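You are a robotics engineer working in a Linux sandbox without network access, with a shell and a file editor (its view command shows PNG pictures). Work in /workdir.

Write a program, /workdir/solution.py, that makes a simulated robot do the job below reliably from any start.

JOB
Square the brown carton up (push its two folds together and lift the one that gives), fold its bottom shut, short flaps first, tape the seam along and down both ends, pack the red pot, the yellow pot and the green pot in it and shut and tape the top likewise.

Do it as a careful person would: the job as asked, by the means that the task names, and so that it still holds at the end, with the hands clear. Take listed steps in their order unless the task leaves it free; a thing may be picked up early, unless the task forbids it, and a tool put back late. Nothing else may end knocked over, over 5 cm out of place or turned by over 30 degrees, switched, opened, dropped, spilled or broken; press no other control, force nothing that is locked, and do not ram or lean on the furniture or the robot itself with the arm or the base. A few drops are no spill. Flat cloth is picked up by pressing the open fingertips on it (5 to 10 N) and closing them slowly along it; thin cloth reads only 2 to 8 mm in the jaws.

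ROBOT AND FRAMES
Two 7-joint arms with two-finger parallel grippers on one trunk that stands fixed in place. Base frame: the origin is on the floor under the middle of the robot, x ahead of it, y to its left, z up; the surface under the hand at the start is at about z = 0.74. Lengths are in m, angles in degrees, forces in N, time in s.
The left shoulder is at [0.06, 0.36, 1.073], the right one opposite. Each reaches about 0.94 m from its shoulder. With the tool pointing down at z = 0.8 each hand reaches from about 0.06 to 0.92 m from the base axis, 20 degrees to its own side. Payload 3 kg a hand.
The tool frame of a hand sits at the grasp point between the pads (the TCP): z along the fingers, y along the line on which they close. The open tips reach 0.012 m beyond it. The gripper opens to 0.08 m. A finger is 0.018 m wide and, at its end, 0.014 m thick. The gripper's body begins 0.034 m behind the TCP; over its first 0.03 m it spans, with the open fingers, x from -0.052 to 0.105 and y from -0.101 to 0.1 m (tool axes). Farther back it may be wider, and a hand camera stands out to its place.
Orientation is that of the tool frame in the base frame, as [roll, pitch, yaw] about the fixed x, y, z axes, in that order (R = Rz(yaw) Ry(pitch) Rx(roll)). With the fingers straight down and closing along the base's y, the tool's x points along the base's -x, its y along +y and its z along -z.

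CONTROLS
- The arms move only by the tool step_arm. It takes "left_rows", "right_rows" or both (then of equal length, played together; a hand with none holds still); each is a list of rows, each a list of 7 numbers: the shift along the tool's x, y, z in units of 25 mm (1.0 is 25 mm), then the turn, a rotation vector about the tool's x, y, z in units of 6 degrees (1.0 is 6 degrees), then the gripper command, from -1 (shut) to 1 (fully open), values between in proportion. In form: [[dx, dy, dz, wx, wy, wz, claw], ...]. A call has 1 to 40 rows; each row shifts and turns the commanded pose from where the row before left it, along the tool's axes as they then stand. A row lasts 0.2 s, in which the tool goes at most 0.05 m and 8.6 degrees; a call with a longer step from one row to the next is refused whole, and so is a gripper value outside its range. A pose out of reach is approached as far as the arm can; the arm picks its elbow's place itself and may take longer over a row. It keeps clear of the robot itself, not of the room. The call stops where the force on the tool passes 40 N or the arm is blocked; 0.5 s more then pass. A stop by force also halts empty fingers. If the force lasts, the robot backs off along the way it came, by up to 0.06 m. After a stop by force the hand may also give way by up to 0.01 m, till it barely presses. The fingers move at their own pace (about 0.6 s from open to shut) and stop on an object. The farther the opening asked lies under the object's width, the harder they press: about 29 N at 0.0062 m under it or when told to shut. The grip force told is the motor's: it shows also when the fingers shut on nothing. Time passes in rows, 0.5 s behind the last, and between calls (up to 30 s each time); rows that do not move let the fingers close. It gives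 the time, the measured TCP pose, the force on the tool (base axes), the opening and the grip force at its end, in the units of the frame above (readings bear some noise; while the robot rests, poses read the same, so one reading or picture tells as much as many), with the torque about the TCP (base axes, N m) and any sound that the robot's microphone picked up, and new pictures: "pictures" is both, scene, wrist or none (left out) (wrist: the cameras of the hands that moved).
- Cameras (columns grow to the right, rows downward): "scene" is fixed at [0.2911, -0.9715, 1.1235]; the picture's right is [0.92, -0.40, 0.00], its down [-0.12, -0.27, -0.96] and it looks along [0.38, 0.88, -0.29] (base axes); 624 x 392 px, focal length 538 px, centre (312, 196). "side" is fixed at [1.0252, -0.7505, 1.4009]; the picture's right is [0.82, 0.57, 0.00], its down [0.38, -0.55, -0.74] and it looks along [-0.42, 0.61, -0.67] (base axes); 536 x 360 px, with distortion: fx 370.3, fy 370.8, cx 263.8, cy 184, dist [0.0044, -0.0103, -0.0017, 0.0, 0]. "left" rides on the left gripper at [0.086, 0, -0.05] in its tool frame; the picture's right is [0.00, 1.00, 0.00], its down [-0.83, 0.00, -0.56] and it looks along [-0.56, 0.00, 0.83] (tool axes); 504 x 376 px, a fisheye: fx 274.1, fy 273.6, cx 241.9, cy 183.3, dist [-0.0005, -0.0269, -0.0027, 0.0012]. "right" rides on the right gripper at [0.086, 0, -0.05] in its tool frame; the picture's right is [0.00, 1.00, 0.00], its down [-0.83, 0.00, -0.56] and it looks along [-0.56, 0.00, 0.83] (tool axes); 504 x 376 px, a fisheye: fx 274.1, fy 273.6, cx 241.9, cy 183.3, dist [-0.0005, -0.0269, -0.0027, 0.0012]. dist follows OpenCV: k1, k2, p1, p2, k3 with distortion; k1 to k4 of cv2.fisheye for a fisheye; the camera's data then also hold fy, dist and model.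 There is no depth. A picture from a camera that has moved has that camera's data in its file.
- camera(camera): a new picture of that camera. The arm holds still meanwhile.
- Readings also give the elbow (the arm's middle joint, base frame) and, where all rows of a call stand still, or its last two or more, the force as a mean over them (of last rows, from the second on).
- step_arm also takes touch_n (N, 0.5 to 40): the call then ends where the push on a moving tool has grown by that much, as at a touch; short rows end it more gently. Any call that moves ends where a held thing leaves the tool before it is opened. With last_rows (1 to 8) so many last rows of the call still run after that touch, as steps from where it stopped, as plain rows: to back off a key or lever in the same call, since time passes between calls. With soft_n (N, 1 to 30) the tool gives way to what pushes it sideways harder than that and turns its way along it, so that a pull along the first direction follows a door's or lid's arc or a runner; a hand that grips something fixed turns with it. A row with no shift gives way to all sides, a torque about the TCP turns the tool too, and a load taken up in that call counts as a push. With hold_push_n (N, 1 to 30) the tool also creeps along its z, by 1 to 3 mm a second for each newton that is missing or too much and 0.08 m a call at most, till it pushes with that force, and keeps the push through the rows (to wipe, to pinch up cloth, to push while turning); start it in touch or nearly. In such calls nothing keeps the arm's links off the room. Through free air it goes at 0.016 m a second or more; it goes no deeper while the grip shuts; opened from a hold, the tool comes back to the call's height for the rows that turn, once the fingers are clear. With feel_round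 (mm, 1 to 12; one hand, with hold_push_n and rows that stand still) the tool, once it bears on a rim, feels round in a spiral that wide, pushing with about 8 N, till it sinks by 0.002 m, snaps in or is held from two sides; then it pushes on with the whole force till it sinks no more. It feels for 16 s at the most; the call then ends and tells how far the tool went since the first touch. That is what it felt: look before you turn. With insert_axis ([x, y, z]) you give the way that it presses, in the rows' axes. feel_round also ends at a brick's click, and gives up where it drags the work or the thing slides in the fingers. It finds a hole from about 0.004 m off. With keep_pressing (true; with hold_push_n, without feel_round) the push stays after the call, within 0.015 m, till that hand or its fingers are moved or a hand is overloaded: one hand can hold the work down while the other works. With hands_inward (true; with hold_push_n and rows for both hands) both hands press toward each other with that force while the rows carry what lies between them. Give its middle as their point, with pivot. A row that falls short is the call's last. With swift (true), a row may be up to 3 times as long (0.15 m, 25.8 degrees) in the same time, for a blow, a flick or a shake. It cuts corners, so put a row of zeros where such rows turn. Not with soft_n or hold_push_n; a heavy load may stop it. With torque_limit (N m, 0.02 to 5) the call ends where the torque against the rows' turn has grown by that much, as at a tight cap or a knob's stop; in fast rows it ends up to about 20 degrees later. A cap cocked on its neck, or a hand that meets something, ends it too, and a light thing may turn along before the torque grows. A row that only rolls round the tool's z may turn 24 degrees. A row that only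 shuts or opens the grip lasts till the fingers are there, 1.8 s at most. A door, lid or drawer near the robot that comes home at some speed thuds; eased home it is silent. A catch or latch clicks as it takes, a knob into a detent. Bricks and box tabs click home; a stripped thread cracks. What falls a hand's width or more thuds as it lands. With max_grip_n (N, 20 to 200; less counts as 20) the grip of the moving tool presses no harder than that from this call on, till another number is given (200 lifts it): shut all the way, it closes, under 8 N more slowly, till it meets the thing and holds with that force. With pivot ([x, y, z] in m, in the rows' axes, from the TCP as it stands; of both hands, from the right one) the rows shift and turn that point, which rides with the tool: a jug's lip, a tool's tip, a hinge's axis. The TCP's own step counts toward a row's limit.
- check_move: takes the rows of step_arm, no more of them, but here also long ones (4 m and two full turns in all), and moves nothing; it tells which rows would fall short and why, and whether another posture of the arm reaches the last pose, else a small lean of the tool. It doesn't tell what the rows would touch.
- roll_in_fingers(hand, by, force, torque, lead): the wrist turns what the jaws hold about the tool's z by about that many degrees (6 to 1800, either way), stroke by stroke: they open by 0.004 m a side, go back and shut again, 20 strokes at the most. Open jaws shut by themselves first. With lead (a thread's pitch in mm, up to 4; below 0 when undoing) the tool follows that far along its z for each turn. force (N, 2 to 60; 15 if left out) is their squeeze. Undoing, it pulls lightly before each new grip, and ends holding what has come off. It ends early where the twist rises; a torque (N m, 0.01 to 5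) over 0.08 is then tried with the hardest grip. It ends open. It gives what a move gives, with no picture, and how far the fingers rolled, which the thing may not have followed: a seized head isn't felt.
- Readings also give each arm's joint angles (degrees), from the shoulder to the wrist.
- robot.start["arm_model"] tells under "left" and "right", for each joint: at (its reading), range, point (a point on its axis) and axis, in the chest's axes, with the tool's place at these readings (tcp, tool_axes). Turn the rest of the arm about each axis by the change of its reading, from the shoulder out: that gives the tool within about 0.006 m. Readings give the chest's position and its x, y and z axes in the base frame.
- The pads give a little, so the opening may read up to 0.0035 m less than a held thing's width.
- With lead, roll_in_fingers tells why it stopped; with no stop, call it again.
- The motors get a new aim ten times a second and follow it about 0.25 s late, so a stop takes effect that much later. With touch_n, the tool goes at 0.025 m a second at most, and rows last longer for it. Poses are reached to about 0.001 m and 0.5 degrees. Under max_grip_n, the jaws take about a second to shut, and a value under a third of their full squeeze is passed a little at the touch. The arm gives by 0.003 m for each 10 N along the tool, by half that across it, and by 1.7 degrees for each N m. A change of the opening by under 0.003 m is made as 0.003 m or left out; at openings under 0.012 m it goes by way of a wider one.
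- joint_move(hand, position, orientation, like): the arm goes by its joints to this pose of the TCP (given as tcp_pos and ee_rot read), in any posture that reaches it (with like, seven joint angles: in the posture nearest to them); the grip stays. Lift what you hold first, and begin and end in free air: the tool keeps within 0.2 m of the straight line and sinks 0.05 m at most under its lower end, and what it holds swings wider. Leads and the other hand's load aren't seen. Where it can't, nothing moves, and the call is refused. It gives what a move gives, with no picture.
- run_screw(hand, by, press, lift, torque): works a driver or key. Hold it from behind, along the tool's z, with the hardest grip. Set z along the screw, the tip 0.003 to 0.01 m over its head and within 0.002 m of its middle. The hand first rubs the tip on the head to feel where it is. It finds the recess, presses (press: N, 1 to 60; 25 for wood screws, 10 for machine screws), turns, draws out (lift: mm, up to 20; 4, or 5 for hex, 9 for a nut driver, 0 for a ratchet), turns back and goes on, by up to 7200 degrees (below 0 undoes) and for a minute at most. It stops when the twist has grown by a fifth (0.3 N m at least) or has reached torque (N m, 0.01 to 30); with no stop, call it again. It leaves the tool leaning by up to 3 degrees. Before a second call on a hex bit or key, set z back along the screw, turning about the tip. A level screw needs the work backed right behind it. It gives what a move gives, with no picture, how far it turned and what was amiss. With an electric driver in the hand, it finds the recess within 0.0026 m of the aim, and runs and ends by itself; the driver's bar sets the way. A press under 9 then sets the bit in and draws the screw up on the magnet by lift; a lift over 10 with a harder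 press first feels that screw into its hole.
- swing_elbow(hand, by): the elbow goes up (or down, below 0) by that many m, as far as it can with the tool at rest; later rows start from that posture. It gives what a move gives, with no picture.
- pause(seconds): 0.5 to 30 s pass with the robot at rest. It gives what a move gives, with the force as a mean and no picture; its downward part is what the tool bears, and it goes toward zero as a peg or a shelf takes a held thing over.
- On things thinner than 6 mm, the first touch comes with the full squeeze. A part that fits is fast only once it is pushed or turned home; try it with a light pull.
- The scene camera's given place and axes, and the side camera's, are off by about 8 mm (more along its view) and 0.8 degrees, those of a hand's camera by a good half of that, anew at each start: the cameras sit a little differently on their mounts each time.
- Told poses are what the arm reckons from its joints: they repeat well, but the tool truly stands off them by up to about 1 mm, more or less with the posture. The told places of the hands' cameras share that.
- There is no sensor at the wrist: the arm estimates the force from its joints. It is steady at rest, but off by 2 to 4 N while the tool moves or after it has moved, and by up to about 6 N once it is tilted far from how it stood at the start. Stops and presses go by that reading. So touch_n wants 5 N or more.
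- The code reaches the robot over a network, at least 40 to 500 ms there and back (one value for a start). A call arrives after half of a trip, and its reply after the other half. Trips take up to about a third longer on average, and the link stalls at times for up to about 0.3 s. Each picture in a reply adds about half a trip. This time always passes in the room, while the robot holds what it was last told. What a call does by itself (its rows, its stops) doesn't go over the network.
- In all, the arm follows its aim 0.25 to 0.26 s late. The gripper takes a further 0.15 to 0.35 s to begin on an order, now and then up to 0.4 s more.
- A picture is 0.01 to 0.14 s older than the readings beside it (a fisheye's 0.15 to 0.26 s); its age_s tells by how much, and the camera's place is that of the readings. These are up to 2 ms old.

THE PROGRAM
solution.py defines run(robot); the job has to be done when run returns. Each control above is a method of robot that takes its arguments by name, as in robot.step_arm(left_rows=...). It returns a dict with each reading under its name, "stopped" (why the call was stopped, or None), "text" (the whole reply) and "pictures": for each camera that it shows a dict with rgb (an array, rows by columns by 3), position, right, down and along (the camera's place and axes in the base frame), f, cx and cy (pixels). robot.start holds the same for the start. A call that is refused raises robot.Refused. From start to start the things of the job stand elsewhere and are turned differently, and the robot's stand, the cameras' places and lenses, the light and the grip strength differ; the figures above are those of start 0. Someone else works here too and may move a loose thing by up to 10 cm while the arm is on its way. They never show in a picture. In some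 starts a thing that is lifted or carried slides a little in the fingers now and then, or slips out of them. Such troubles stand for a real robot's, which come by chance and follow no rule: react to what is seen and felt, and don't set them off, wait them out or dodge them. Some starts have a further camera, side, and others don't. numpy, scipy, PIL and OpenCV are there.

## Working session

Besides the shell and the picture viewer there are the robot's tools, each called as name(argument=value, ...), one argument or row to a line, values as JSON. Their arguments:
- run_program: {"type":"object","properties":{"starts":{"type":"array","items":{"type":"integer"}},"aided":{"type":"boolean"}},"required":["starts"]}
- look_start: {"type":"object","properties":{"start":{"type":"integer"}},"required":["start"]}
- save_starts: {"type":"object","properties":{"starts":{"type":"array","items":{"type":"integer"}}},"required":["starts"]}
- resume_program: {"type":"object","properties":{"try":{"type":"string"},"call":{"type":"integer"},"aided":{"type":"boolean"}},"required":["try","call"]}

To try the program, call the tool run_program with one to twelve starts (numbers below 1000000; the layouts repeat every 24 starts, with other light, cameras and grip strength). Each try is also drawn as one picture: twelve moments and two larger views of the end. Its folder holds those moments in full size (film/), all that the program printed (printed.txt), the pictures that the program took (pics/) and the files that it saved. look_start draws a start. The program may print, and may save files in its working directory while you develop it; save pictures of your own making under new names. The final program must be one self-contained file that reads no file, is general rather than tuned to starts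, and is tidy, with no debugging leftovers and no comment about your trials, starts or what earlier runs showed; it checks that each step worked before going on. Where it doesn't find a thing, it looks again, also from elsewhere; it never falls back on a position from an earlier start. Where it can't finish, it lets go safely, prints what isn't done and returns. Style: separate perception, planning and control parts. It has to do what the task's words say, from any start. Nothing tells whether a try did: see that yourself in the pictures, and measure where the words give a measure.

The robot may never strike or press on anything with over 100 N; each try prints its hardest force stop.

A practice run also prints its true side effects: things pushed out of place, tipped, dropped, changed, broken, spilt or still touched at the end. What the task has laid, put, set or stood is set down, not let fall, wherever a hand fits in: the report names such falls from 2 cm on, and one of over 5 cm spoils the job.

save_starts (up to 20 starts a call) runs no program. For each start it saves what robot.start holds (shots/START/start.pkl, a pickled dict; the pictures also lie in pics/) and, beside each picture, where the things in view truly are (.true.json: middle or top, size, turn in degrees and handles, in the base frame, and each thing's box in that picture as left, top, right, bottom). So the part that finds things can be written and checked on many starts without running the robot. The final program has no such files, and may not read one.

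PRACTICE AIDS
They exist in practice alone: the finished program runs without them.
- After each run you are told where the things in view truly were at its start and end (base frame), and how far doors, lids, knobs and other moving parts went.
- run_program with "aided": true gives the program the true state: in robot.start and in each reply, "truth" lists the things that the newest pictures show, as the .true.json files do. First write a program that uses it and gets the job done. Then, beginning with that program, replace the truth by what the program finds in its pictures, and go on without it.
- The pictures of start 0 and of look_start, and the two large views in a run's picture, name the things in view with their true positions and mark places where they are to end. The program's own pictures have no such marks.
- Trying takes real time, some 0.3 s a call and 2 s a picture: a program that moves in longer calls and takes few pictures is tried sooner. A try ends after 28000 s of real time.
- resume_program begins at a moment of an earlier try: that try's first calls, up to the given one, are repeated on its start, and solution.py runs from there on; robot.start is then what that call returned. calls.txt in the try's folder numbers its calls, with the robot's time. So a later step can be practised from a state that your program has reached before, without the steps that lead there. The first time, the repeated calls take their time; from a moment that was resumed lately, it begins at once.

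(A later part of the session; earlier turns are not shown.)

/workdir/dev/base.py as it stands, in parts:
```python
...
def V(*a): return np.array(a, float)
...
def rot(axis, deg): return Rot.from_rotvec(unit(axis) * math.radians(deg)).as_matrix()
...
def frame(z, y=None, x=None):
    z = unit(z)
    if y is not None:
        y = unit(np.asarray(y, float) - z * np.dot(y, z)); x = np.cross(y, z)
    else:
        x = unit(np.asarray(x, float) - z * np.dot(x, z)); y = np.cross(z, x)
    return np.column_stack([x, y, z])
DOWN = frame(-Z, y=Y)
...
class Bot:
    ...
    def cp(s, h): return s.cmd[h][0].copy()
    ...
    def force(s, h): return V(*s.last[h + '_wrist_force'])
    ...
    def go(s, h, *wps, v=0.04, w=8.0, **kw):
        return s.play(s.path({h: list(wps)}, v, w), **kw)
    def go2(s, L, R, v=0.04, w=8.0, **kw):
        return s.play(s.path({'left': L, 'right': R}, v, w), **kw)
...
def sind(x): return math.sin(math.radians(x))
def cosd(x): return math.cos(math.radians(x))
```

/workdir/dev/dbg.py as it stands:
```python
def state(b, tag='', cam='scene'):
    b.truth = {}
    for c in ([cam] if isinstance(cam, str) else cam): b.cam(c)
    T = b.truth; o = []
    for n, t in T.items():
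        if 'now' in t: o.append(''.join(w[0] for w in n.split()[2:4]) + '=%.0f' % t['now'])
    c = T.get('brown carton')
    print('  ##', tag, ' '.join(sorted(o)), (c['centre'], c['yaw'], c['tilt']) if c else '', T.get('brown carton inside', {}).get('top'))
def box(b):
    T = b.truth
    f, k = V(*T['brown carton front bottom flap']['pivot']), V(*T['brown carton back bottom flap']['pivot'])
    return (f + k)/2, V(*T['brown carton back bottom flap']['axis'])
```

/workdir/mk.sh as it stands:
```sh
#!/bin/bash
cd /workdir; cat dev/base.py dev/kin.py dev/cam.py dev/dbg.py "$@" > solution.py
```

View /workdir/v/a.png

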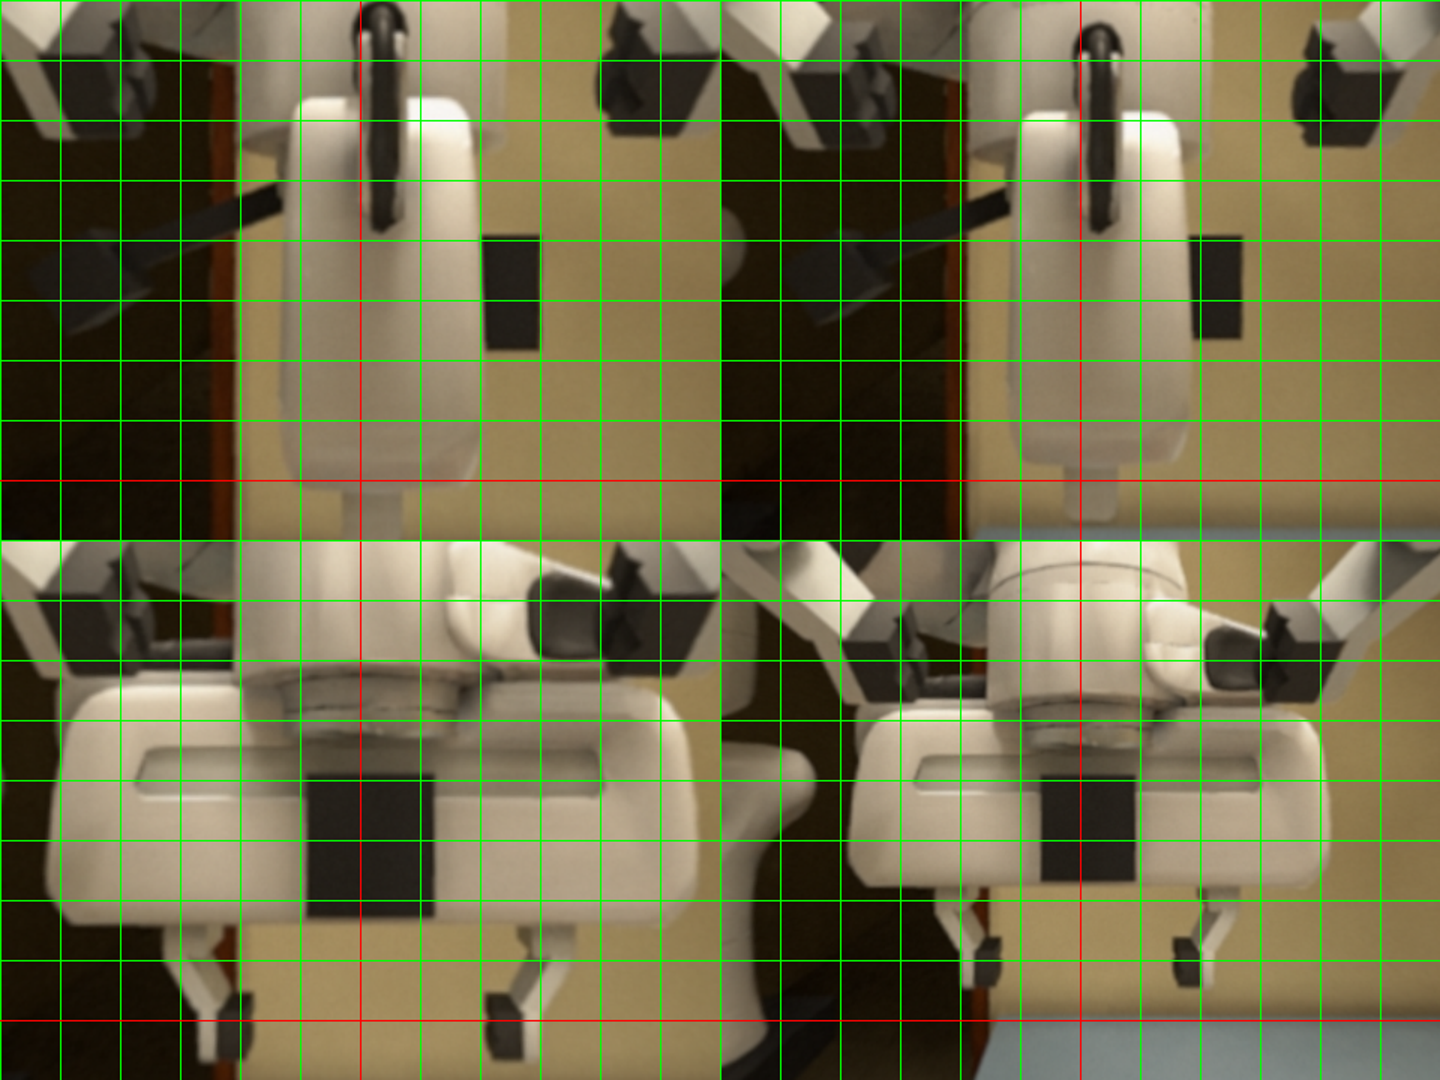

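```bash
cd /workdir
cat > dev/e13.py <<'E'
def stand(b, M):
    c = b.truth['brown carton']; a = rot(Z, c['yaw']) @ X; d = np.cross(Z, a)
    F = V(*b.truth['brown carton back bottom flap']['centre']) - 0.020*d
    R0 = frame(d, x=a)
    b.go('right', (F - 0.05*d + 0.12*Z + 0.05*a, frame(d - Z, x=a), 0.05), (F - 0.06*d, R0), (F, R0), hold=1)
    b.go('right', (None, None, 0), hold=4, max_grip_n=200)
    goal = V(F[0] + 0.14, M[1] - 0.075, 0)
    W = []
    for p in range(0, 91, 10):
        q = F + (goal - F)*p/90; q[2] = 0.74 + 0.232*sind(p) + 0.15*cosd(p) + 0.025
        W.append((q, frame(d*cosd(p) - Z*sind(p), x=a)))
    end = V(M[0] - 0.017, M[1] - 0.0745, 0.975)
    b.go('right', *W, (end + 0.02*Z, DOWN), (end, DOWN), hold=1, v=0.03, w=6)
    b.go('right', (None, None, 0.03), hold=3); b.go('right', (b.cp('right') + 0.06*Z, None))

def shorts(b, M, zh, rep):
    def push(s, d, h, g):
        R = frame(-Z, x=-s*Y)
        return (V(M[0] + s*(0.1115 - d + 0.014 + g/2), M[1], zh + h + 0.012), R, g)
    def both(W, **kw): b.go2([push(-1, *w) for w in W], [push(1, *w) for w in W], **kw)
    both([(-0.018, 0.11, 0.0), (-0.018, 0.05, 0.0)], v=0.03)
    for W in [[(0.0, 0.05, 0.016), (0.01, 0.048, 0.03), (0.02, 0.044, 0.05), (0.03, 0.035, 0.065)], [(0.038, 0.02, 0.08), (0.038, 0.002, 0.08)], [(0.038, -0.012, 0.08)], [(0.038, -0.024, 0.08)]]:
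        both(W, v=0.005, hold=2); rep(W[-1])
    both([(0.038, 0.03, 0.08), (0.02, 0.11, 0.05)], v=0.01, hold=1); rep('released', ['scene', 'side'])

def run(robot):
    b = Bot(robot)
    def rep(tag, c='scene'): state(b, '%s F %s %s' % (tag, b.force('left'), b.force('right')), c)
    rep('start', ['scene', 'side']); b.quiet = True
    M = V(0.63, -0.13, 0)
    stand(b, M); rep('stands', ['scene', 'side']); print(box(b))
    shorts(b, M, 0.913, rep)
E
./mk.sh dev/e13.py
```

```text
(no output)
```

resume_program(
  try="017_start6",
  call=27,
  aided=true,
)

```text
start 6: the program ran to its end; ended at 95 s after 21 calls; force stops 0; side effects: none; picture: runs/021_start6/film.png
truly, at the start (base frame, m): brown carton middle [0.62, -0.145, 0.742], turned -90.0 degrees; red pot middle [0.74, 0.18, 0.76], turned 10.0 degrees; brown carton inside top [0.575, -0.145, 0.818], turned -90.0 degrees; yellow pot middle [0.798, 0.011, 0.76], turned -132.0 degrees; green pot middle [0.5, 0.101, 0.76], turned 128.0 degrees; brown carton back wall middle [0.62, -0.295, 0.751], turned to 178.0 degrees (shut 90.0, open 0.0); brown carton back top flap middle [0.709, -0.295, 0.751], turned to 0.0 degrees (shut 90.0, open 0.0); brown carton right wall middle [0.62, -0.33, 0.744], turned to 2.0 degrees (shut 90.0, open 0.0); brown carton back bottom flap middle [0.531, -0.295, 0.751], turned to 0.0 degrees (shut 90.0, open 0.0); brown carton right top flap middle [0.705, -0.33, 0.744], turned to -0.0 degrees (shut 90.0, open 0.0); brown carton right bottom flap middle [0.535, -0.33, 0.744], turned to -0.0 degrees (shut 90.0, open 0.0); brown carton left wall middle [0.62, -0.11, 0.748], turned to 2.0 degrees (shut 90.0, open 0.0); brown carton front top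 flap middle [0.709, -0.145, 0.742], turned to 0.0 degrees (shut 90.0, open 0.0); brown carton front bottom flap middle [0.531, -0.145, 0.742], turned to 0.0 degrees (shut 90.0, open 0.0); brown carton left top flap middle [0.705, -0.11, 0.748], turned to 0.0 degrees (shut 90.0, open 0.0); brown carton left bottom flap middle [0.535, -0.11, 0.748], turned to 0.0 degrees (shut 90.0, open 0.0)
truly, at the end (base frame, m): brown carton middle [0.629, -0.079, 0.866], turned -169.0 degrees; red pot middle [0.74, 0.18, 0.76], turned 10.0 degrees; brown carton inside top [0.644, -0.155, 0.911], turned -169.0 degrees; yellow pot middle [0.798, 0.011, 0.76], turned -132.0 degrees; green pot middle [0.5, 0.3, 0.76], turned 128.0 degrees; brown carton left bottom flap middle [0.734, -0.136, 0.951], turned to 0.0 degrees (shut 90.0, open 0.0); brown carton right bottom flap middle [0.514, -0.176, 0.951], turned to -0.0 degrees (shut 90.0, open 0.0); brown carton left wall middle [0.734, -0.136, 0.866], turned to 74.6 degrees (shut 90.0, open 0.0); brown carton front bottom flap middle [0.63, -0.08, 0.955], turned to 1.3 degrees (shut 90.0, open 0.0); brown carton right wall middle [0.514, -0.176, 0.866], turned to 74.6 degrees (shut 90.0, open 0.0); brown carton back bottom flap middle [0.618, -0.233, 0.955], turned to 0.0 degrees (shut 90.0, open 0.0); brown carton left top flap middle [0.734, -0.136, 0.782], turned to 0.0 degrees (shut 90.0, open 0.0); brown carton back wall middle [0.618, -0.233, 0.866], turned to 105.4 degrees (shut 90.0, open 0.0); brown carton right top flap middle [0.514, -0.176, 0.782], turned to -0.0 degrees (shut 90.0, open 0.0); brown carton front top flap middle [0.63, -0.08, 0.778], turned to 0.7 degrees (shut 90.0, open 0.0); brown carton back top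 flap middle [0.618, -0.232, 0.778], turned to 0.4 degrees (shut 90.0, open 0.0)
truly, parts that move: brown carton back wall turns from 90 (shut) to 0 (open) degrees: 178 at the start, 101.5 to 178 on the way, 105.4 at the end; brown carton back top flap turns from 90 (shut) to 0 (open) degrees: 0 at the start, 0 to 0.4 on the way, 0.4 at the end; brown carton right wall turns from 90 (shut) to 0 (open) degrees: 2 at the start, 2 to 78.5 on the way, 74.6 at the end; brown carton back bottom flap turns from 90 (shut) to 0 (open) degrees: 0 at the start, -0.2 to 0 on the way, 0 at the end; brown carton right top flap turns from 90 (shut) to 0 (open) degrees: -0 at the start, -0 to -0 on the way, -0 at the end; brown carton right bottom flap turns from 90 (shut) to 0 (open) degrees: -0 at the start, -0 to -0 on the way, -0 at the end; brown carton left wall turns from 90 (shut) to 0 (open) degrees: 2 at the start, 2 to 78.5 on the way, 74.6 at the end; brown carton front top flap turns from 90 (shut) to 0 (open) degrees: 0 at the start, 0 to 0.7 on the way, 0.7 at the end
  ## start F [0.8 1.4 0.7] [0.1 0.9 0.7] bb=0 bt=0 bw=105 fb=0 ft=0 lb=0 lt=0 lw=75 rb=-0 rt=-0 rw=75 ([0.624, -0.146, 0.742], -90.0, 0) None
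  ## stands F [0.1 0.4 0.1] [-0.1 -0.1 -0.4] bb=0 bt=0 bw=102 fb=0 ft=1 lb=0 lt=0 lw=78 rb=-0 rt=-0 rw=78 ([0.644, -0.054, 0.866], 180.0, 90) [0.644, -0.131, 0.911]
(array([ 0.629 , -0.1295,  0.917 ]), array([-1.  ,  0.01,  0.  ]))
   SHORT: ['left hand out of reach, approached as far as the arm can: row 9 (row 9: the arm would meet the other arm; short by 0.026 m and 0.0 degrees)']
   SHORT: ['left hand out of reach, approached as far as the arm can: row 1 (row 1: the arm would meet the other arm; short by 0.004 m and 0.0 degrees)']
  ## (0.03, 0.035, 0.065) F [-0.6 -0.2  0.5] [0.1 0.8 0.5] bb=0 bt=0 bw=102 fb=0 ft=1 lb=0 lt=0 lw=78 rb=-0 rt=-0 rw=78 ([0.644, -0.054, 0.866], 180.0, 90) [0.644, -0.131, 0.911]
   SHORT: ['left hand out of reach, approached as far as the arm can: row 13 (row 13: the arm would meet the other arm; short by 0.005 m and 0.0 degrees)']
  ## (0.038, 0.002, 0.08) F [-0.4  1.6  0.5] [ 0.1 -0.3  1.3] bb=0 bt=0 bw=105 fb=1 ft=1 lb=0 lt=0 lw=75 rb=-0 rt=-0 rw=75 ([0.63, -0.079, 0.866], -169.0, 90) [0.644, -0.154, 0.911]
   SHORT: ['left hand out of reach, approached as far as the arm can: row 1 (row 1: the arm would meet the other arm; short by 0.004 m and 0.0 degrees)']
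  ## (0.038, -0.012, 0.08) F [0.2 1.5 0.5] [ 0.  -0.6  1.5] bb=0 bt=0 bw=105 fb=1 ft=1 lb=0 lt=0 lw=75 rb=-0 rt=-0 rw=75 ([0.629, -0.079, 0.866], -169.0, 90) [0.644, -0.155, 0.911]
   SHORT: ['left hand out of reach, approached as far as the arm can: row 1 (row 1: the arm would meet the other arm; short by 0.005 m and 0.0 degrees)']
  ## (0.038, -0.024, 0.08) F [0.3 1.5 0.5] [ 0.7 -0.4  0.7] bb=0 bt=0 bw=105 fb=1 ft=1 lb=0 lt=0 lw=75 rb=-0 rt=-0 rw=75 ([0.629, -0.079, 0.866], -169.0, 90) [0.644, -0.155, 0.911]
   SHORT: ['left hand out of reach, approached as far as the arm can: row 1 (row 1: the arm would meet the other arm; short by 0.01 m and 0.0 degrees)']
  ## released F [0.2 1.3 0.5] [-0.2  1.4  2. ] bb=0 bt=0 bw=105 fb=1 ft=1 lb=0 lt=0 lw=75 rb=-0 rt=-0 rw=75 ([0.629, -0.079, 0.866], -169.0, 90) [0.644, -0.155, 0.911]
```

```bash
cd /workdir; cat > dev/e13.py <<'E'
PSI = -25
E_ = rot(Z, PSI) @ X; L_ = np.cross(Z, E_)
def stand(b, M):
    c = b.truth['brown carton']; a = rot(Z, c['yaw']) @ X; d = np.cross(Z, a)
    F = V(*b.truth['brown carton back bottom flap']['centre']) - 0.020*d
    R0 = frame(d, x=a)
    b.go('right', (F - 0.05*d + 0.12*Z + 0.05*a, frame(d - Z, x=a), 0.05), (F - 0.06*d, R0), (F, R0), hold=1)
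    b.go('right', (None, None, 0), hold=4, max_grip_n=200)
    end = M - 0.017*E_ - 0.0745*L_; end[2] = 0.975
    goal = V(F[0] + 0.14, end[1], 0)
    W = []
    for p in range(0, 91, 10):
        q = F + (goal - F)*p/90; q[2] = 0.74 + 0.232*sind(p) + 0.15*cosd(p) + 0.025
        W.append((q, frame(d*cosd(p) - Z*sind(p), x=a)))
    b.go('right', *W, (end + 0.02*Z, frame(-Z, x=E_)), (end, None), hold=1, v=0.03, w=6) if 0 else None
    b.go('right', *W, (end + 0.02*Z, frame(-Z, x=-E_)), (end, None), hold=1, v=0.03, w=6)
    b.go('right', (None, None, 0.03), hold=3); b.go('right', (b.cp('right') + 0.06*Z, None))

def shorts(b, M, zh, rep):
    def push(s, d, h, g, lean=12):
        R = frame(-Z*cosd(lean) + s*L_*sind(lean), x=-s*L_)
        return (V(M[0], M[1], zh + h + 0.009*sind(lean)) + s*E_*(0.1115 - d + 0.014 + g/2) - 0.012*R[:,2], R, g)
    def both(W, **kw): b.go2([push(-1, *w) for w in W], [push(1, *w) for w in W], **kw)
    b.go('right', push(1, -0.018, 0.11, 0.0))
    both([(-0.018, 0.11, 0.0), (-0.018, 0.05, 0.0)], v=0.03)
    for W in [[(0.0, 0.05, 0.016), (0.01, 0.048, 0.03), (0.02, 0.044, 0.05), (0.03, 0.035, 0.065)], [(0.038, 0.02, 0.08), (0.038, 0.002, 0.08)], [(0.038, -0.012, 0.08)], [(0.038, -0.024, 0.08)]]:
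        both(W, v=0.005, hold=2); rep(W[-1])
    both([(0.038, 0.03, 0.08), (0.02, 0.11, 0.05)], v=0.01, hold=1); rep('released', ['scene', 'side'])

def run(robot):
    b = Bot(robot)
    def rep(tag, c='scene'): state(b, '%s F %s %s' % (tag, b.force('left'), b.force('right')), c)
    rep('start', ['scene', 'side']); b.quiet = True
    M = V(0.63, -0.13, 0)
    stand(b, M); rep('stands', ['scene', 'side']); print(box(b))
    shorts(b, M, 0.913, rep); print(b.q('left'), b.q('right'))
E
sed -i '/if 0 else None/d' dev/e13.py; ./mk.sh dev/e13.py
```

```text
(no output)
```

resume_program(
  try="017_start6",
  call=27,
  aided=true,
)

```text
start 6: the program ran to its end; ended at 104 s after 23 calls; force stops 0; side effects: none; picture: runs/022_start6/film.png
truly, at the start (base frame, m): brown carton middle [0.62, -0.145, 0.742], turned -90.0 degrees; red pot middle [0.74, 0.18, 0.76], turned 10.0 degrees; brown carton inside top [0.575, -0.145, 0.818], turned -90.0 degrees; yellow pot middle [0.798, 0.011, 0.76], turned -132.0 degrees; green pot middle [0.5, 0.101, 0.76], turned 128.0 degrees; brown carton back wall middle [0.62, -0.295, 0.751], turned to 178.0 degrees (shut 90.0, open 0.0); brown carton back top flap middle [0.709, -0.295, 0.751], turned to 0.0 degrees (shut 90.0, open 0.0); brown carton right wall middle [0.62, -0.33, 0.744], turned to 2.0 degrees (shut 90.0, open 0.0); brown carton back bottom flap middle [0.531, -0.295, 0.751], turned to 0.0 degrees (shut 90.0, open 0.0); brown carton right top flap middle [0.705, -0.33, 0.744], turned to -0.0 degrees (shut 90.0, open 0.0); brown carton right bottom flap middle [0.535, -0.33, 0.744], turned to -0.0 degrees (shut 90.0, open 0.0); brown carton left wall middle [0.62, -0.11, 0.748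], turned to 2.0 degrees (shut 90.0, open 0.0); brown carton front top flap middle [0.709, -0.145, 0.742], turned to 0.0 degrees (shut 90.0, open 0.0); brown carton front bottom flap middle [0.531, -0.145, 0.742], turned to 0.0 degrees (shut 90.0, open 0.0); brown carton left top flap middle [0.705, -0.11, 0.748], turned to 0.0 degrees (shut 90.0, open 0.0); brown carton left bottom flap middle [0.535, -0.11, 0.748], turned to 0.0 degrees (shut 90.0, open 0.0)
truly, at the end (base frame, m): brown carton middle [0.668, -0.063, 0.866], turned 153.0 degrees; red pot middle [0.74, 0.18, 0.76], turned 10.0 degrees; brown carton inside top [0.633, -0.132, 0.911], turned 153.0 degrees; yellow pot middle [0.798, 0.011, 0.76], turned -132.0 degrees; green pot middle [0.5, 0.3, 0.76], turned 128.0 degrees; brown carton right bottom flap middle [0.562, -0.097, 0.925], turned to 71.6 degrees (shut 90.0, open 0.0); brown carton left bottom flap middle [0.698, -0.164, 0.926], turned to 71.2 degrees (shut 90.0, open 0.0); brown carton back bottom flap middle [0.592, -0.198, 0.955], turned to -1.4 degrees (shut 90.0, open 0.0); brown carton front bottom flap middle [0.668, -0.063, 0.955], turned to -1.4 degrees (shut 90.0, open 0.0); brown carton right wall middle [0.531, -0.079, 0.866], turned to 87.7 degrees (shut 90.0, open 0.0); brown carton left wall middle [0.729, -0.182, 0.866], turned to 87.7 degrees (shut 90.0, open 0.0); brown carton back wall middle [0.592, -0.197, 0.866], turned to 92.3 degrees (shut 90.0, open 0.0); brown carton right top flap middle [0.531, -0.079, 0.782], turned to -0.0 degrees (shut 90.0, open 0.0); brown carton left top flap middle [0.729, -0.182, 0.782], turned to 0.0 degrees (shut 90.0, open 0.0); brown carton back top flap middle [0.592, -0.197,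 0.778], turned to 0.2 degrees (shut 90.0, open 0.0); brown carton front top flap middle [0.668, -0.064, 0.778], turned to 1.1 degrees (shut 90.0, open 0.0)
truly, parts that move: brown carton back wall turns from 90 (shut) to 0 (open) degrees: 178 at the start, 92.3 to 178 on the way, 92.3 at the end; brown carton back top flap turns from 90 (shut) to 0 (open) degrees: 0 at the start, -0.5 to 0.2 on the way, 0.2 at the end; brown carton right wall turns from 90 (shut) to 0 (open) degrees: 2 at the start, 2 to 87.7 on the way, 87.7 at the end; brown carton back bottom flap turns from 90 (shut) to 0 (open) degrees: 0 at the start, -4.1 to 0.1 on the way, -1.4 at the end; brown carton right top flap turns from 90 (shut) to 0 (open) degrees: -0 at the start, -0 to -0 on the way, -0 at the end; brown carton right bottom flap turns from 90 (shut) to 0 (open) degrees: -0 at the start, -0 to 134.7 on the way, 71.6 at the end; brown carton left wall turns from 90 (shut) to 0 (open) degrees: 2 at the start, 2 to 87.7 on the way, 87.7 at the end; brown carton front top flap turns from 90 (shut) to 0 (open) degrees: 0 at the start, 0 to 1.8 on the way, 1.1 at the end
  ## start F [0.8 1.4 0.7] [0.1 0.9 0.7] bb=0 bt=0 bw=105 fb=0 ft=0 lb=0 lt=0 lw=75 rb=-0 rt=-0 rw=75 ([0.624, -0.146, 0.742], -90.0, 0) None
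  ## stands F [ 0.8 -0.2  0.3] [0.9 0.1 0.3] bb=0 bt=0 bw=101 fb=0 ft=0 lb=0 lt=0 lw=79 rb=-0 rt=-0 rw=79 ([0.674, -0.067, 0.866], 155.0, 90) [0.642, -0.137, 0.911]
(array([ 0.629 , -0.1295,  0.917 ]), array([-0.91,  0.42,  0.  ]))
  ## (0.03, 0.035, 0.065) F [-0.7 -0.4  8.3] [ 2.4 -1.   8. ] bb=-1 bt=-0 bw=95 fb=-1 ft=1 lb=37 lt=0 lw=85 rb=39 rt=-0 rw=85 ([0.671, -0.064, 0.866], 153.0, 90) [0.636, -0.133, 0.911]
  ## (0.038, 0.002, 0.08) F [ 5.2 -2.5 14.7] [-2.8 -0.5 14.8] bb=-4 bt=-0 bw=94 fb=-4 ft=2 lb=73 lt=0 lw=86 rb=74 rt=-0 rw=86 ([0.671, -0.064, 0.866], 152.0, 90) [0.635, -0.132, 0.911]
  ## (0.038, -0.012, 0.08) F [ 2.3 -0.6  9.1] [-0.7 -0.8  8. ] bb=-1 bt=-0 bw=93 fb=-1 ft=1 lb=111 lt=0 lw=87 rb=110 rt=-0 rw=87 ([0.669, -0.064, 0.866], 152.0, 90) [0.634, -0.132, 0.911]
  ## (0.038, -0.024, 0.08) F [ 3.2 -1.9  6. ] [0.2 2.  6.6] bb=-1 bt=-0 bw=93 fb=-1 ft=1 lb=134 lt=0 lw=87 rb=135 rt=-0 rw=87 ([0.669, -0.064, 0.866], 152.0, 90) [0.634, -0.132, 0.911]
  ## released F [-0.5 -0.7 -0.8] [ 0.5 -0.1  0.6] bb=-1 bt=0 bw=92 fb=-1 ft=1 lb=71 lt=0 lw=88 rb=72 rt=-0 rw=88 ([0.668, -0.063, 0.866], 153.0, 90) [0.633, -0.132, 0.911]
[ -1.3  19.   46.4 107.1  -2.9  56.1 -70.5] [ 28.9  27.9 -21.   88.4  22.7  60.1 -64.6]
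```

```bash
cd /workdir
tail -1 runs/022_start6/calls.txt
cat >> dev/dbg.py <<'E'
def boxf(b, end='bottom'):
    T = b.truth
    f, k = V(*T['brown carton front %s flap' % end]['pivot']), V(*T['brown carton back %s flap' % end]['pivot'])
    y = T['brown carton']['yaw'] if 'brown carton' in T else T['brown carton inside']['yaw']
    e = rot(Z, y) @ X; e = e*np.sign(e[0])
    return (f + k)/2, e, np.cross(Z, e)
E
cat > dev/e14.py <<'E'
def longs(b, M, E_, L_, rep):
    def push(s, ph, r=0.055, off=0.0, lean=15):
        R = frame(-Z*cosd(lean) - s*L_*sind(lean), x=s*L_)
        n = s*L_*cosd(ph) + Z*sind(ph)
        c = M + s*0.077*L_ + r*(-s*L_*sind(ph) + Z*cosd(ph)) + (0.0015 + off)*n
        tip = c + 0.009*R[:,0]*np.clip(np.dot(R[:,0], n)*8, -1, 1)
        return (tip - 0.012*R[:,2] - s*0.022*E_, R, 0.05)
    def both(W, **kw): b.go2([push(1, *w) for w in W], [push(-1, *w) for w in W], **kw)
    b.go2([(push(1, 0, 0.11, 0.02)[0], None), push(1, 0, 0.11, 0.015)], [(push(-1, 0, 0.11, 0.02)[0], None), push(-1, 0, 0.11, 0.015)], v=0.03)
    both([(0, 0.055, 0.015)], v=0.02)
    for W in [[(0,), (15,)], [(30,)], [(45,), (60,)], [(75, 0.05), (90, 0.05)]]:
        both(W, v=0.005, hold=2); rep(W[-1])
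    both([(75, 0.05), (60,), (45,), (30,), (15,), (15, 0.11, 0.02)], v=0.01, hold=1); rep('released', ['scene', 'side'])

def run(robot):
    b = Bot(robot); b.quiet = True
    def rep(tag, c='scene'): state(b, '%s F %s %s' % (tag, b.force('left'), b.force('right')), c)
    rep('start', ['scene', 'side'])
    longs(b, *boxf(b), rep); print(b.q('left'), b.q('right'))
E
./mk.sh dev/e14.py
```

```text
50 103.7 s camera
```

resume_program(
  try="022_start6",
  call=50,
  aided=true,
)

```text
start 6: the program ran to its end; ended at 118 s after 15 calls; force stops 2, the hardest at 50 N; side effects: mail carton back bottom is still touched; mail carton front bottom is still touched; picture: runs/023_start6/film.png
truly, at the start (base frame, m): brown carton middle [0.62, -0.145, 0.742], turned -90.0 degrees; red pot middle [0.74, 0.18, 0.76], turned 10.0 degrees; brown carton inside top [0.575, -0.145, 0.818], turned -90.0 degrees; yellow pot middle [0.798, 0.011, 0.76], turned -132.0 degrees; green pot middle [0.5, 0.101, 0.76], turned 128.0 degrees; brown carton back wall middle [0.62, -0.295, 0.751], turned to 178.0 degrees (shut 90.0, open 0.0); brown carton back top flap middle [0.709, -0.295, 0.751], turned to 0.0 degrees (shut 90.0, open 0.0); brown carton right wall middle [0.62, -0.33, 0.744], turned to 2.0 degrees (shut 90.0, open 0.0); brown carton back bottom flap middle [0.531, -0.295, 0.751], turned to 0.0 degrees (shut 90.0, open 0.0); brown carton right top flap middle [0.705, -0.33, 0.744], turned to -0.0 degrees (shut 90.0, open 0.0); brown carton right bottom flap middle [0.535, -0.33, 0.744], turned to -0.0 degrees (shut 90.0, open 0.0); brown carton left wall middle [0.62, -0.11, 0.748], turned to 2.0 degrees (shut 90.0, open 0.0); brown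 carton front top flap middle [0.709, -0.145, 0.742], turned to 0.0 degrees (shut 90.0, open 0.0); brown carton front bottom flap middle [0.531, -0.145, 0.742], turned to 0.0 degrees (shut 90.0, open 0.0); brown carton left top flap middle [0.705, -0.11, 0.748], turned to 0.0 degrees (shut 90.0, open 0.0); brown carton left bottom flap middle [0.535, -0.11, 0.748], turned to 0.0 degrees (shut 90.0, open 0.0)
truly, at the end (base frame, m): red pot middle [0.74, 0.18, 0.76], turned 10.0 degrees; brown carton inside top [0.636, -0.125, 0.911], turned 156.0 degrees; yellow pot middle [0.798, 0.011, 0.76], turned -132.0 degrees; green pot middle [0.5, 0.3, 0.76], turned 128.0 degrees; brown carton front bottom flap middle [0.666, -0.06, 0.955], turned to 7.3 degrees (shut 90.0, open 0.0); brown carton back bottom flap middle [0.606, -0.19, 0.955], turned to 7.4 degrees (shut 90.0, open 0.0); brown carton back wall middle [0.604, -0.195, 0.866], turned to 90.4 degrees (shut 90.0, open 0.0); brown carton left bottom flap middle [0.705, -0.156, 0.926], turned to 71.2 degrees (shut 90.0, open 0.0); brown carton right bottom flap middle [0.567, -0.094, 0.925], turned to 71.5 degrees (shut 90.0, open 0.0); brown carton left wall middle [0.738, -0.171, 0.866], turned to 89.6 degrees (shut 90.0, open 0.0); brown carton right wall middle [0.534, -0.079, 0.866], turned to 89.6 degrees (shut 90.0, open 0.0); brown carton back top flap middle [0.604, -0.195, 0.778], turned to 0.2 degrees (shut 90.0, open 0.0); brown carton front top flap middle [0.668, -0.056, 0.778], turned to 1.3 degrees (shut 90.0, open 0.0); brown carton left top flap middle [0.738, -0.171, 0.782], turned to 0.0 degrees (shut 90.0, open 0.0); brown carton right top flap middle [0.534, -0.079, 0.782], turned to -0.0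 degrees (shut 90.0, open 0.0); leaflet middle [0.994, -0.23, 0.873], turned -90.0 degrees
truly, parts that move: brown carton back wall turns from 90 (shut) to 0 (open) degrees: 178 at the start, 90.1 to 178 on the way, 90.4 at the end; brown carton back top flap turns from 90 (shut) to 0 (open) degrees: 0 at the start, -0.5 to 1.1 on the way, 0.2 at the end; brown carton right wall turns from 90 (shut) to 0 (open) degrees: 2 at the start, 2 to 89.9 on the way, 89.6 at the end; brown carton back bottom flap turns from 90 (shut) to 0 (open) degrees: 0 at the start, -4.1 to 9 on the way, 7.4 at the end; brown carton right top flap turns from 90 (shut) to 0 (open) degrees: -0 at the start, -0 to -0 on the way, -0 at the end; brown carton right bottom flap turns from 90 (shut) to 0 (open) degrees: -0 at the start, -0 to 134.7 on the way, 71.5 at the end; brown carton left wall turns from 90 (shut) to 0 (open) degrees: 2 at the start, 2 to 89.9 on the way, 89.6 at the end; brown carton front top flap turns from 90 (shut) to 0 (open) degrees: 0 at the start, 0 to 2.3 on the way, 1.3 at the end
no cmd record
  ## start F [-0.4 -0.7 -0.8] [ 0.5 -0.3  0.5] bb=-1 bt=0 bw=92 fb=-1 ft=1 lb=71 lt=0 lw=88 rb=72 rt=-0 rw=88 ([0.668, -0.063, 0.866], 153.0, 90) [0.633, -0.132, 0.911]
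  ## (15,) F [ 4.4 12.   2.5] [ -3.7 -11.1   3.1] bb=9 bt=0 bw=90 fb=9 ft=1 lb=72 lt=0 lw=90 rb=72 rt=-0 rw=90 ([0.666, -0.06, 0.866], 154.0, 90) [0.632, -0.129, 0.911]
  ## (30,) F [15.  33.8  7.2] [-15.4 -34.2   7.7] bb=9 bt=-0 bw=90 fb=9 ft=2 lb=72 lt=0 lw=90 rb=72 rt=-0 rw=90 ([0.667, -0.058, 0.866], 155.0, 90) [0.634, -0.127, 0.911]
   STOP: stopped in row 2 (right hand): the force on the tool passed its limit at 43 N (the readings are [('left', array([ 0.6516, -0.0444,  0.978 ]), array([  2.9,  39.9,  37.6,  84.5, -11. ,  60.2, -76.9])), ('right', array([ 0.6188, -0.2117,  0.9759]), array([ 32.1,   9. , -19.5, 124.8,  21.9,  40.5, -67.2]))]
  ## (60,) F [1.3 3.3 2. ] [ 0.7 -2.8  1.6] bb=8 bt=-0 bw=90 fb=8 ft=1 lb=71 lt=0 lw=90 rb=72 rt=-0 rw=90 ([0.667, -0.058, 0.866], 155.0, 90) [0.634, -0.127, 0.911]
   STOP: stopped in row 1 (left hand): the arm was blocked (hand on something outside); the commanded po [('left', array([ 0.6518, -0.0447,  0.9793]), array([-12.6,  54.2,  63.9,  83. , -37.2,  66.8, -63.8])), ('right', array([ 0.6187, -0.2124,  0.9757]), array([ 32.1,   9.1, -19.5, 124.8,  21.8,  40.5, -67.1]))]
  ## (90, 0.05) F [-0.2  2.2  0.5] [-0.4 -2.3  1.3] bb=8 bt=1 bw=90 fb=8 ft=1 lb=71 lt=0 lw=90 rb=72 rt=-0 rw=90 ([0.667, -0.058, 0.866], 155.0, 90) [0.634, -0.127, 0.911]
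   STOP: stopped in row 4 (right hand): the force on the tool passed its limit at 50 N (the readings are [('left', array([ 0.656 , -0.0409,  0.9675]), array([-12.2,  54.3,  62.4,  83.3, -37.7,  65.6, -63.5])), ('right', array([ 0.6226, -0.2123,  0.9639]), array([ 31.4,  10.9, -18.9, 124. ,  22.4,  40.2, -68.2]))]
  ## released F [1.9 4.2 0.7] [-0.2 -2.5  0.6] bb=7 bt=0 bw=90 fb=7 ft=1 lb=71 lt=0 lw=90 rb=72 rt=-0 rw=90 ([0.668, -0.055, 0.866], 156.0, 90) [0.636, -0.125, 0.911]
[-12.2  54.3  62.4  83.3 -37.7  65.6 -63.5] [ 31.4  10.9 -18.9 124.   22.4  40.2 -68.2]
```

```bash
cd /workdir
cat > dev/e15.py <<'E'
def run(robot):
    b = Bot(robot); b.quiet = True
    def rep(tag, c='scene'): state(b, '%s F %s %s' % (tag, b.force('left'), b.force('right')), c)
    rep('start', ['scene', 'side'])
    M, E_, L_ = boxf(b); zh = 0.913
    def push(s, d, h, g, lean=12):
        R = frame(-Z*cosd(lean) + s*L_*sind(lean), x=-s*L_)
        return (V(M[0], M[1], zh + h + 0.009*sind(lean)) + s*E_*(0.1115 - d + 0.014 + g/2) - 0.012*R[:,2], R, g)
    def both(W, **kw): b.go2([push(-1, *w) for w in W], [push(1, *w) for w in W], **kw)
    both([(0.038, 0.1, 0.08), (0.038, 0.02, 0.08)], v=0.03)
    for W in [[(0.038, -0.022, 0.08)], [(0.038, -0.03, 0.08)], [(0.038, -0.037, 0.08)], [(0.032, -0.037, 0.068)], [(0.026, -0.037, 0.056)]]:
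        both(W, v=0.005, hold=2); rep(W[-1])
    both([(0.032, -0.037, 0.068), (0.038, -0.03, 0.08), (0.038, 0.03, 0.08), (0.02, 0.11, 0.05)], v=0.01, hold=1); rep('released', ['scene', 'side'])
E
./mk.sh dev/e15.py
```

```text
(no output)
```

resume_program(
  try="022_start6",
  call=50,
  aided=true,
)

```text
start 6: the program ran to its end; ended at 122 s after 16 calls; force stops 0; side effects: none; picture: runs/024_start6/film.png
truly, at the start (base frame, m): brown carton middle [0.62, -0.145, 0.742], turned -90.0 degrees; red pot middle [0.74, 0.18, 0.76], turned 10.0 degrees; brown carton inside top [0.575, -0.145, 0.818], turned -90.0 degrees; yellow pot middle [0.798, 0.011, 0.76], turned -132.0 degrees; green pot middle [0.5, 0.101, 0.76], turned 128.0 degrees; brown carton back wall middle [0.62, -0.295, 0.751], turned to 178.0 degrees (shut 90.0, open 0.0); brown carton back top flap middle [0.709, -0.295, 0.751], turned to 0.0 degrees (shut 90.0, open 0.0); brown carton right wall middle [0.62, -0.33, 0.744], turned to 2.0 degrees (shut 90.0, open 0.0); brown carton back bottom flap middle [0.531, -0.295, 0.751], turned to 0.0 degrees (shut 90.0, open 0.0); brown carton right top flap middle [0.705, -0.33, 0.744], turned to -0.0 degrees (shut 90.0, open 0.0); brown carton right bottom flap middle [0.535, -0.33, 0.744], turned to -0.0 degrees (shut 90.0, open 0.0); brown carton left wall middle [0.62, -0.11, 0.748], turned to 2.0 degrees (shut 90.0, open 0.0); brown carton front top flap middle [0.709, -0.145, 0.742], turned to 0.0 degrees (shut 90.0, open 0.0); brown carton front bottom flap middle [0.531, -0.145, 0.742], turned to 0.0 degrees (shut 90.0, open 0.0); brown carton left top flap middle [0.705, -0.11, 0.748], turned to 0.0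 degrees (shut 90.0, open 0.0); brown carton left bottom flap middle [0.535, -0.11, 0.748], turned to 0.0 degrees (shut 90.0, open 0.0)
truly, at the end (base frame, m): brown carton middle [0.658, -0.059, 0.866], turned 157.0 degrees; brown carton inside top [0.627, -0.129, 0.911], turned 157.0 degrees; yellow pot middle [0.798, 0.011, 0.76], turned -132.0 degrees; green pot middle [0.5, 0.3, 0.76], turned 128.0 degrees; brown carton right bottom flap middle [0.563, -0.1, 0.911], turned to 93.3 degrees (shut 90.0, open 0.0); brown carton left bottom flap middle [0.697, -0.161, 0.91], turned to 94.6 degrees (shut 90.0, open 0.0); brown carton back bottom flap middle [0.602, -0.203, 0.955], turned to -1.4 degrees (shut 90.0, open 0.0); brown carton front bottom flap middle [0.658, -0.058, 0.955], turned to -1.4 degrees (shut 90.0, open 0.0); brown carton left wall middle [0.733, -0.175, 0.866], turned to 92.4 degrees (shut 90.0, open 0.0); brown carton right wall middle [0.527, -0.086, 0.866], turned to 92.4 degrees (shut 90.0, open 0.0); brown carton back wall middle [0.603, -0.202, 0.866], turned to 87.6 degrees (shut 90.0, open 0.0); brown carton left top flap middle [0.733, -0.175, 0.782], turned to 0.0 degrees (shut 90.0, open 0.0); brown carton right top flap middle [0.527, -0.086, 0.782], turned to -0.0 degrees (shut 90.0, open 0.0); brown carton back top flap middle [0.603, -0.202, 0.778], turned to 0.5 degrees (shut 90.0, open 0.0); brown carton front top flap middle [0.657, -0.059, 0.778], turned to 0.7 degrees (shut 90.0, open 0.0); leaflet middle [0.994, -0.23, 0.873], turned -90.0 degrees
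truly, parts that move: brown carton back wall turns from 90 (shut) to 0 (open) degrees: 178 at the start, 87 to 178 on the way, 87.6 at the end; brown carton back top flap turns from 90 (shut) to 0 (open) degrees: 0 at the start, 0 to 0.6 on the way, 0.5 at the end; brown carton right wall turns from 90 (shut) to 0 (open) degrees: 2 at the start, 2 to 93 on the way, 92.4 at the end; brown carton back bottom flap turns from 90 (shut) to 0 (open) degrees: 0 at the start, -1.4 to 0 on the way, -1.4 at the end; brown carton right top flap turns from 90 (shut) to 0 (open) degrees: -0 at the start, -0 to -0 on the way, -0 at the end; brown carton right bottom flap turns from 90 (shut) to 0 (open) degrees: -0 at the start, -0 to 160.1 on the way, 93.3 at the end; brown carton left wall turns from 90 (shut) to 0 (open) degrees: 2 at the start, 2 to 93 on the way, 92.4 at the end; brown carton front top flap turns from 90 (shut) to 0 (open) degrees: 0 at the start, 0 to 1.1 on the way, 0.7 at the end
  ## start F [-0.4 -0.7 -0.8] [ 0.5 -0.3  0.5] bb=-1 bt=0 bw=92 fb=-1 ft=1 lb=71 lt=0 lw=88 rb=72 rt=-0 rw=88 ([0.668, -0.063, 0.866], 153.0, 90) [0.633, -0.132, 0.911]
  ## (0.038, -0.022, 0.08) F [1.8 0.1 5.8] [0.7 1.5 6.1] bb=-1 bt=1 bw=93 fb=-1 ft=1 lb=133 lt=0 lw=87 rb=131 rt=-0 rw=87 ([0.668, -0.064, 0.866], 153.0, 90) [0.633, -0.132, 0.911]
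  ## (0.038, -0.03, 0.08) F [2.1 0.6 5.2] [0.2 1.3 4. ] bb=-1 bt=1 bw=93 fb=-1 ft=1 lb=142 lt=0 lw=87 rb=141 rt=-0 rw=87 ([0.668, -0.064, 0.866], 153.0, 90) [0.633, -0.132, 0.911]
  ## (0.038, -0.037, 0.08) F [1.6 0.3 5.2] [-0.8  1.6  3.8] bb=-1 bt=1 bw=93 fb=-1 ft=1 lb=148 lt=0 lw=87 rb=147 rt=-0 rw=87 ([0.668, -0.064, 0.866], 153.0, 90) [0.633, -0.132, 0.911]
  ## (0.032, -0.037, 0.068) F [ 2.3 -0.3  3.5] [-0.5  2.1  1.8] bb=-1 bt=0 bw=91 fb=-1 ft=1 lb=155 lt=0 lw=89 rb=154 rt=-0 rw=89 ([0.664, -0.062, 0.866], 154.0, 90) [0.63, -0.13, 0.911]
  ## (0.026, -0.037, 0.056) F [ 2.1 -1.   1.8] [-1.5  2.   1.1] bb=-1 bt=0 bw=87 fb=-1 ft=1 lb=162 lt=0 lw=93 rb=160 rt=-0 rw=93 ([0.659, -0.059, 0.866], 154.0, 90) [0.625, -0.128, 0.911]
  ## released F [ 0.5  0.6 -0.3] [ 0.8 -0.5  0.8] bb=-1 bt=0 bw=88 fb=-1 ft=1 lb=95 lt=0 lw=92 rb=93 rt=-0 rw=92 ([0.658, -0.059, 0.866], 157.0, 90) [0.627, -0.129, 0.911]
```

```bash
cd /workdir
tail -1 runs/024_start6/calls.txt; ./mk.sh dev/e14.py
```

```text
66 122.2 s camera
```

resume_program(
  try="024_start6",
  call=66,
  aided=true,
)

```text
start 6: the program ran to its end; ended at 141 s after 15 calls; force stops 0; side effects: none; picture: runs/025_start6/film.png
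truly, at the start (base frame, m): brown carton middle [0.62, -0.145, 0.742], turned -90.0 degrees; red pot middle [0.74, 0.18, 0.76], turned 10.0 degrees; brown carton inside top [0.575, -0.145, 0.818], turned -90.0 degrees; yellow pot middle [0.798, 0.011, 0.76], turned -132.0 degrees; green pot middle [0.5, 0.101, 0.76], turned 128.0 degrees; brown carton back wall middle [0.62, -0.295, 0.751], turned to 178.0 degrees (shut 90.0, open 0.0); brown carton back top flap middle [0.709, -0.295, 0.751], turned to 0.0 degrees (shut 90.0, open 0.0); brown carton right wall middle [0.62, -0.33, 0.744], turned to 2.0 degrees (shut 90.0, open 0.0); brown carton back bottom flap middle [0.531, -0.295, 0.751], turned to 0.0 degrees (shut 90.0, open 0.0); brown carton right top flap middle [0.705, -0.33, 0.744], turned to -0.0 degrees (shut 90.0, open 0.0); brown carton right bottom flap middle [0.535, -0.33, 0.744], turned to -0.0 degrees (shut 90.0, open 0.0); brown carton left wall middle [0.62, -0.11, 0.748], turned to 2.0 degrees (shut 90.0, open 0.0); brown carton front top flap middle [0.709, -0.145, 0.742], turned to 0.0 degrees (shut 90.0, open 0.0); brown carton front bottom flap middle [0.531, -0.145, 0.742], turned to 0.0 degrees (shut 90.0, open 0.0); brown carton left top flap middle [0.705, -0.11, 0.748], turned to 0.0 degrees (shut 90.0, open 0.0); brown carton left bottom flap middle [0.535, -0.11, 0.748], turned to 0.0 degrees (shut 90.0, open 0.0)
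truly, at the end (base frame, m): brown carton middle [0.658, -0.058, 0.866], turned 158.0 degrees; brown carton inside top [0.628, -0.129, 0.911], turned 158.0 degrees; yellow pot middle [0.798, 0.011, 0.76], turned -132.0 degrees; green pot middle [0.5, 0.3, 0.76], turned 128.0 degrees; brown carton front bottom flap middle [0.647, -0.083, 0.944], turned to 44.6 degrees (shut 90.0, open 0.0); brown carton back bottom flap middle [0.613, -0.177, 0.944], turned to 44.9 degrees (shut 90.0, open 0.0); brown carton right bottom flap middle [0.562, -0.101, 0.911], turned to 93.2 degrees (shut 90.0, open 0.0); brown carton left bottom flap middle [0.698, -0.159, 0.91], turned to 94.5 degrees (shut 90.0, open 0.0); brown carton back wall middle [0.602, -0.201, 0.866], turned to 88.8 degrees (shut 90.0, open 0.0); brown carton right wall middle [0.527, -0.087, 0.866], turned to 91.2 degrees (shut 90.0, open 0.0); brown carton left wall middle [0.733, -0.172, 0.866], turned to 91.2 degrees (shut 90.0, open 0.0); brown carton back top flap middle [0.603, -0.201, 0.778], turned to 1.1 degrees (shut 90.0, open 0.0); brown carton front top flap middle [0.658, -0.058, 0.778], turned to 0.4 degrees (shut 90.0, open 0.0); brown carton right top flap middle [0.527, -0.087, 0.782], turned to -0.0 degrees (shut 90.0, open 0.0); brown carton left top flap middle [0.733, -0.172, 0.782], turned to 0.0 degrees (shut 90.0, open 0.0); leaflet middle [0.994, -0.23, 0.873], turned -90.0 degrees
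truly, parts that move: brown carton back wall turns from 90 (shut) to 0 (open) degrees: 178 at the start, 87 to 178 on the way, 88.8 at the end; brown carton back top flap turns from 90 (shut) to 0 (open) degrees: 0 at the start, 0 to 1.1 on the way, 1.1 at the end; brown carton right wall turns from 90 (shut) to 0 (open) degrees: 2 at the start, 2 to 93 on the way, 91.2 at the end; brown carton back bottom flap turns from 90 (shut) to 0 (open) degrees: 0 at the start, -1.4 to 87 on the way, 44.9 at the end; brown carton right top flap turns from 90 (shut) to 0 (open) degrees: -0 at the start, -0 to -0 on the way, -0 at the end; brown carton right bottom flap turns from 90 (shut) to 0 (open) degrees: -0 at the start, -0 to 160.1 on the way, 93.2 at the end; brown carton left wall turns from 90 (shut) to 0 (open) degrees: 2 at the start, 2 to 93 on the way, 91.2 at the end; brown carton front top flap turns from 90 (shut) to 0 (open) degrees: 0 at the start, 0 to 1.1 on the way, 0.4 at the end
no cmd record
  ## start F [ 0.5  0.7 -0.3] [ 0.6 -0.3  0.8] bb=-1 bt=0 bw=88 fb=-1 ft=1 lb=95 lt=0 lw=92 rb=93 rt=-0 rw=92 ([0.658, -0.059, 0.866], 157.0, 90) [0.627, -0.129, 0.911]
  ## (15,) F [0.4 5.2 1.4] [-1.5 -5.9  2.6] bb=13 bt=0 bw=89 fb=12 ft=1 lb=95 lt=0 lw=91 rb=93 rt=-0 rw=91 ([0.658, -0.058, 0.866], 157.0, 90) [0.628, -0.129, 0.911]
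  ## (30,) F [1.6 5.7 5.4] [ 0.  -6.1  4.3] bb=28 bt=0 bw=89 fb=27 ft=1 lb=95 lt=0 lw=91 rb=93 rt=-0 rw=91 ([0.658, -0.058, 0.866], 157.0, 90) [0.628, -0.129, 0.911]
  ## (60,) F [0.  4.1 7.3] [-0.9 -4.1  5.6] bb=58 bt=0 bw=88 fb=57 ft=1 lb=95 lt=0 lw=92 rb=93 rt=-0 rw=92 ([0.658, -0.058, 0.866], 157.0, 90) [0.628, -0.128, 0.911]
  ## (90, 0.05) F [1.2 3.4 5.4] [-0.1 -4.6  6.4] bb=87 bt=0 bw=88 fb=87 ft=1 lb=94 lt=0 lw=92 rb=93 rt=-0 rw=92 ([0.657, -0.057, 0.866], 158.0, 90) [0.628, -0.128, 0.911]
   STOP: stopped in row 9 (left hand): the arm was blocked (forearm on something outside); the commanded [('left', array([ 0.6302, -0.0702,  0.9718]), array([-14.5,  61.8,  72.5,  84.1, -46.6,  68.8, -55.3])), ('right', array([ 0.6286, -0.1927,  0.9726]), array([ 35.8,  11.5, -21.9, 122.5,  25.8,  40. , -71.2]))]
  ## released F [-0.9 -0.5  0.8] [0.8 0.8 1.3] bb=45 bt=1 bw=89 fb=45 ft=0 lb=94 lt=0 lw=91 rb=93 rt=-0 rw=91 ([0.658, -0.058, 0.866], 158.0, 90) [0.628, -0.129, 0.911]
[-14.5  61.8  72.5  84.1 -46.6  68.8 -55.3] [ 35.8  11.5 -21.9 122.5  25.8  40.  -71.2]
```

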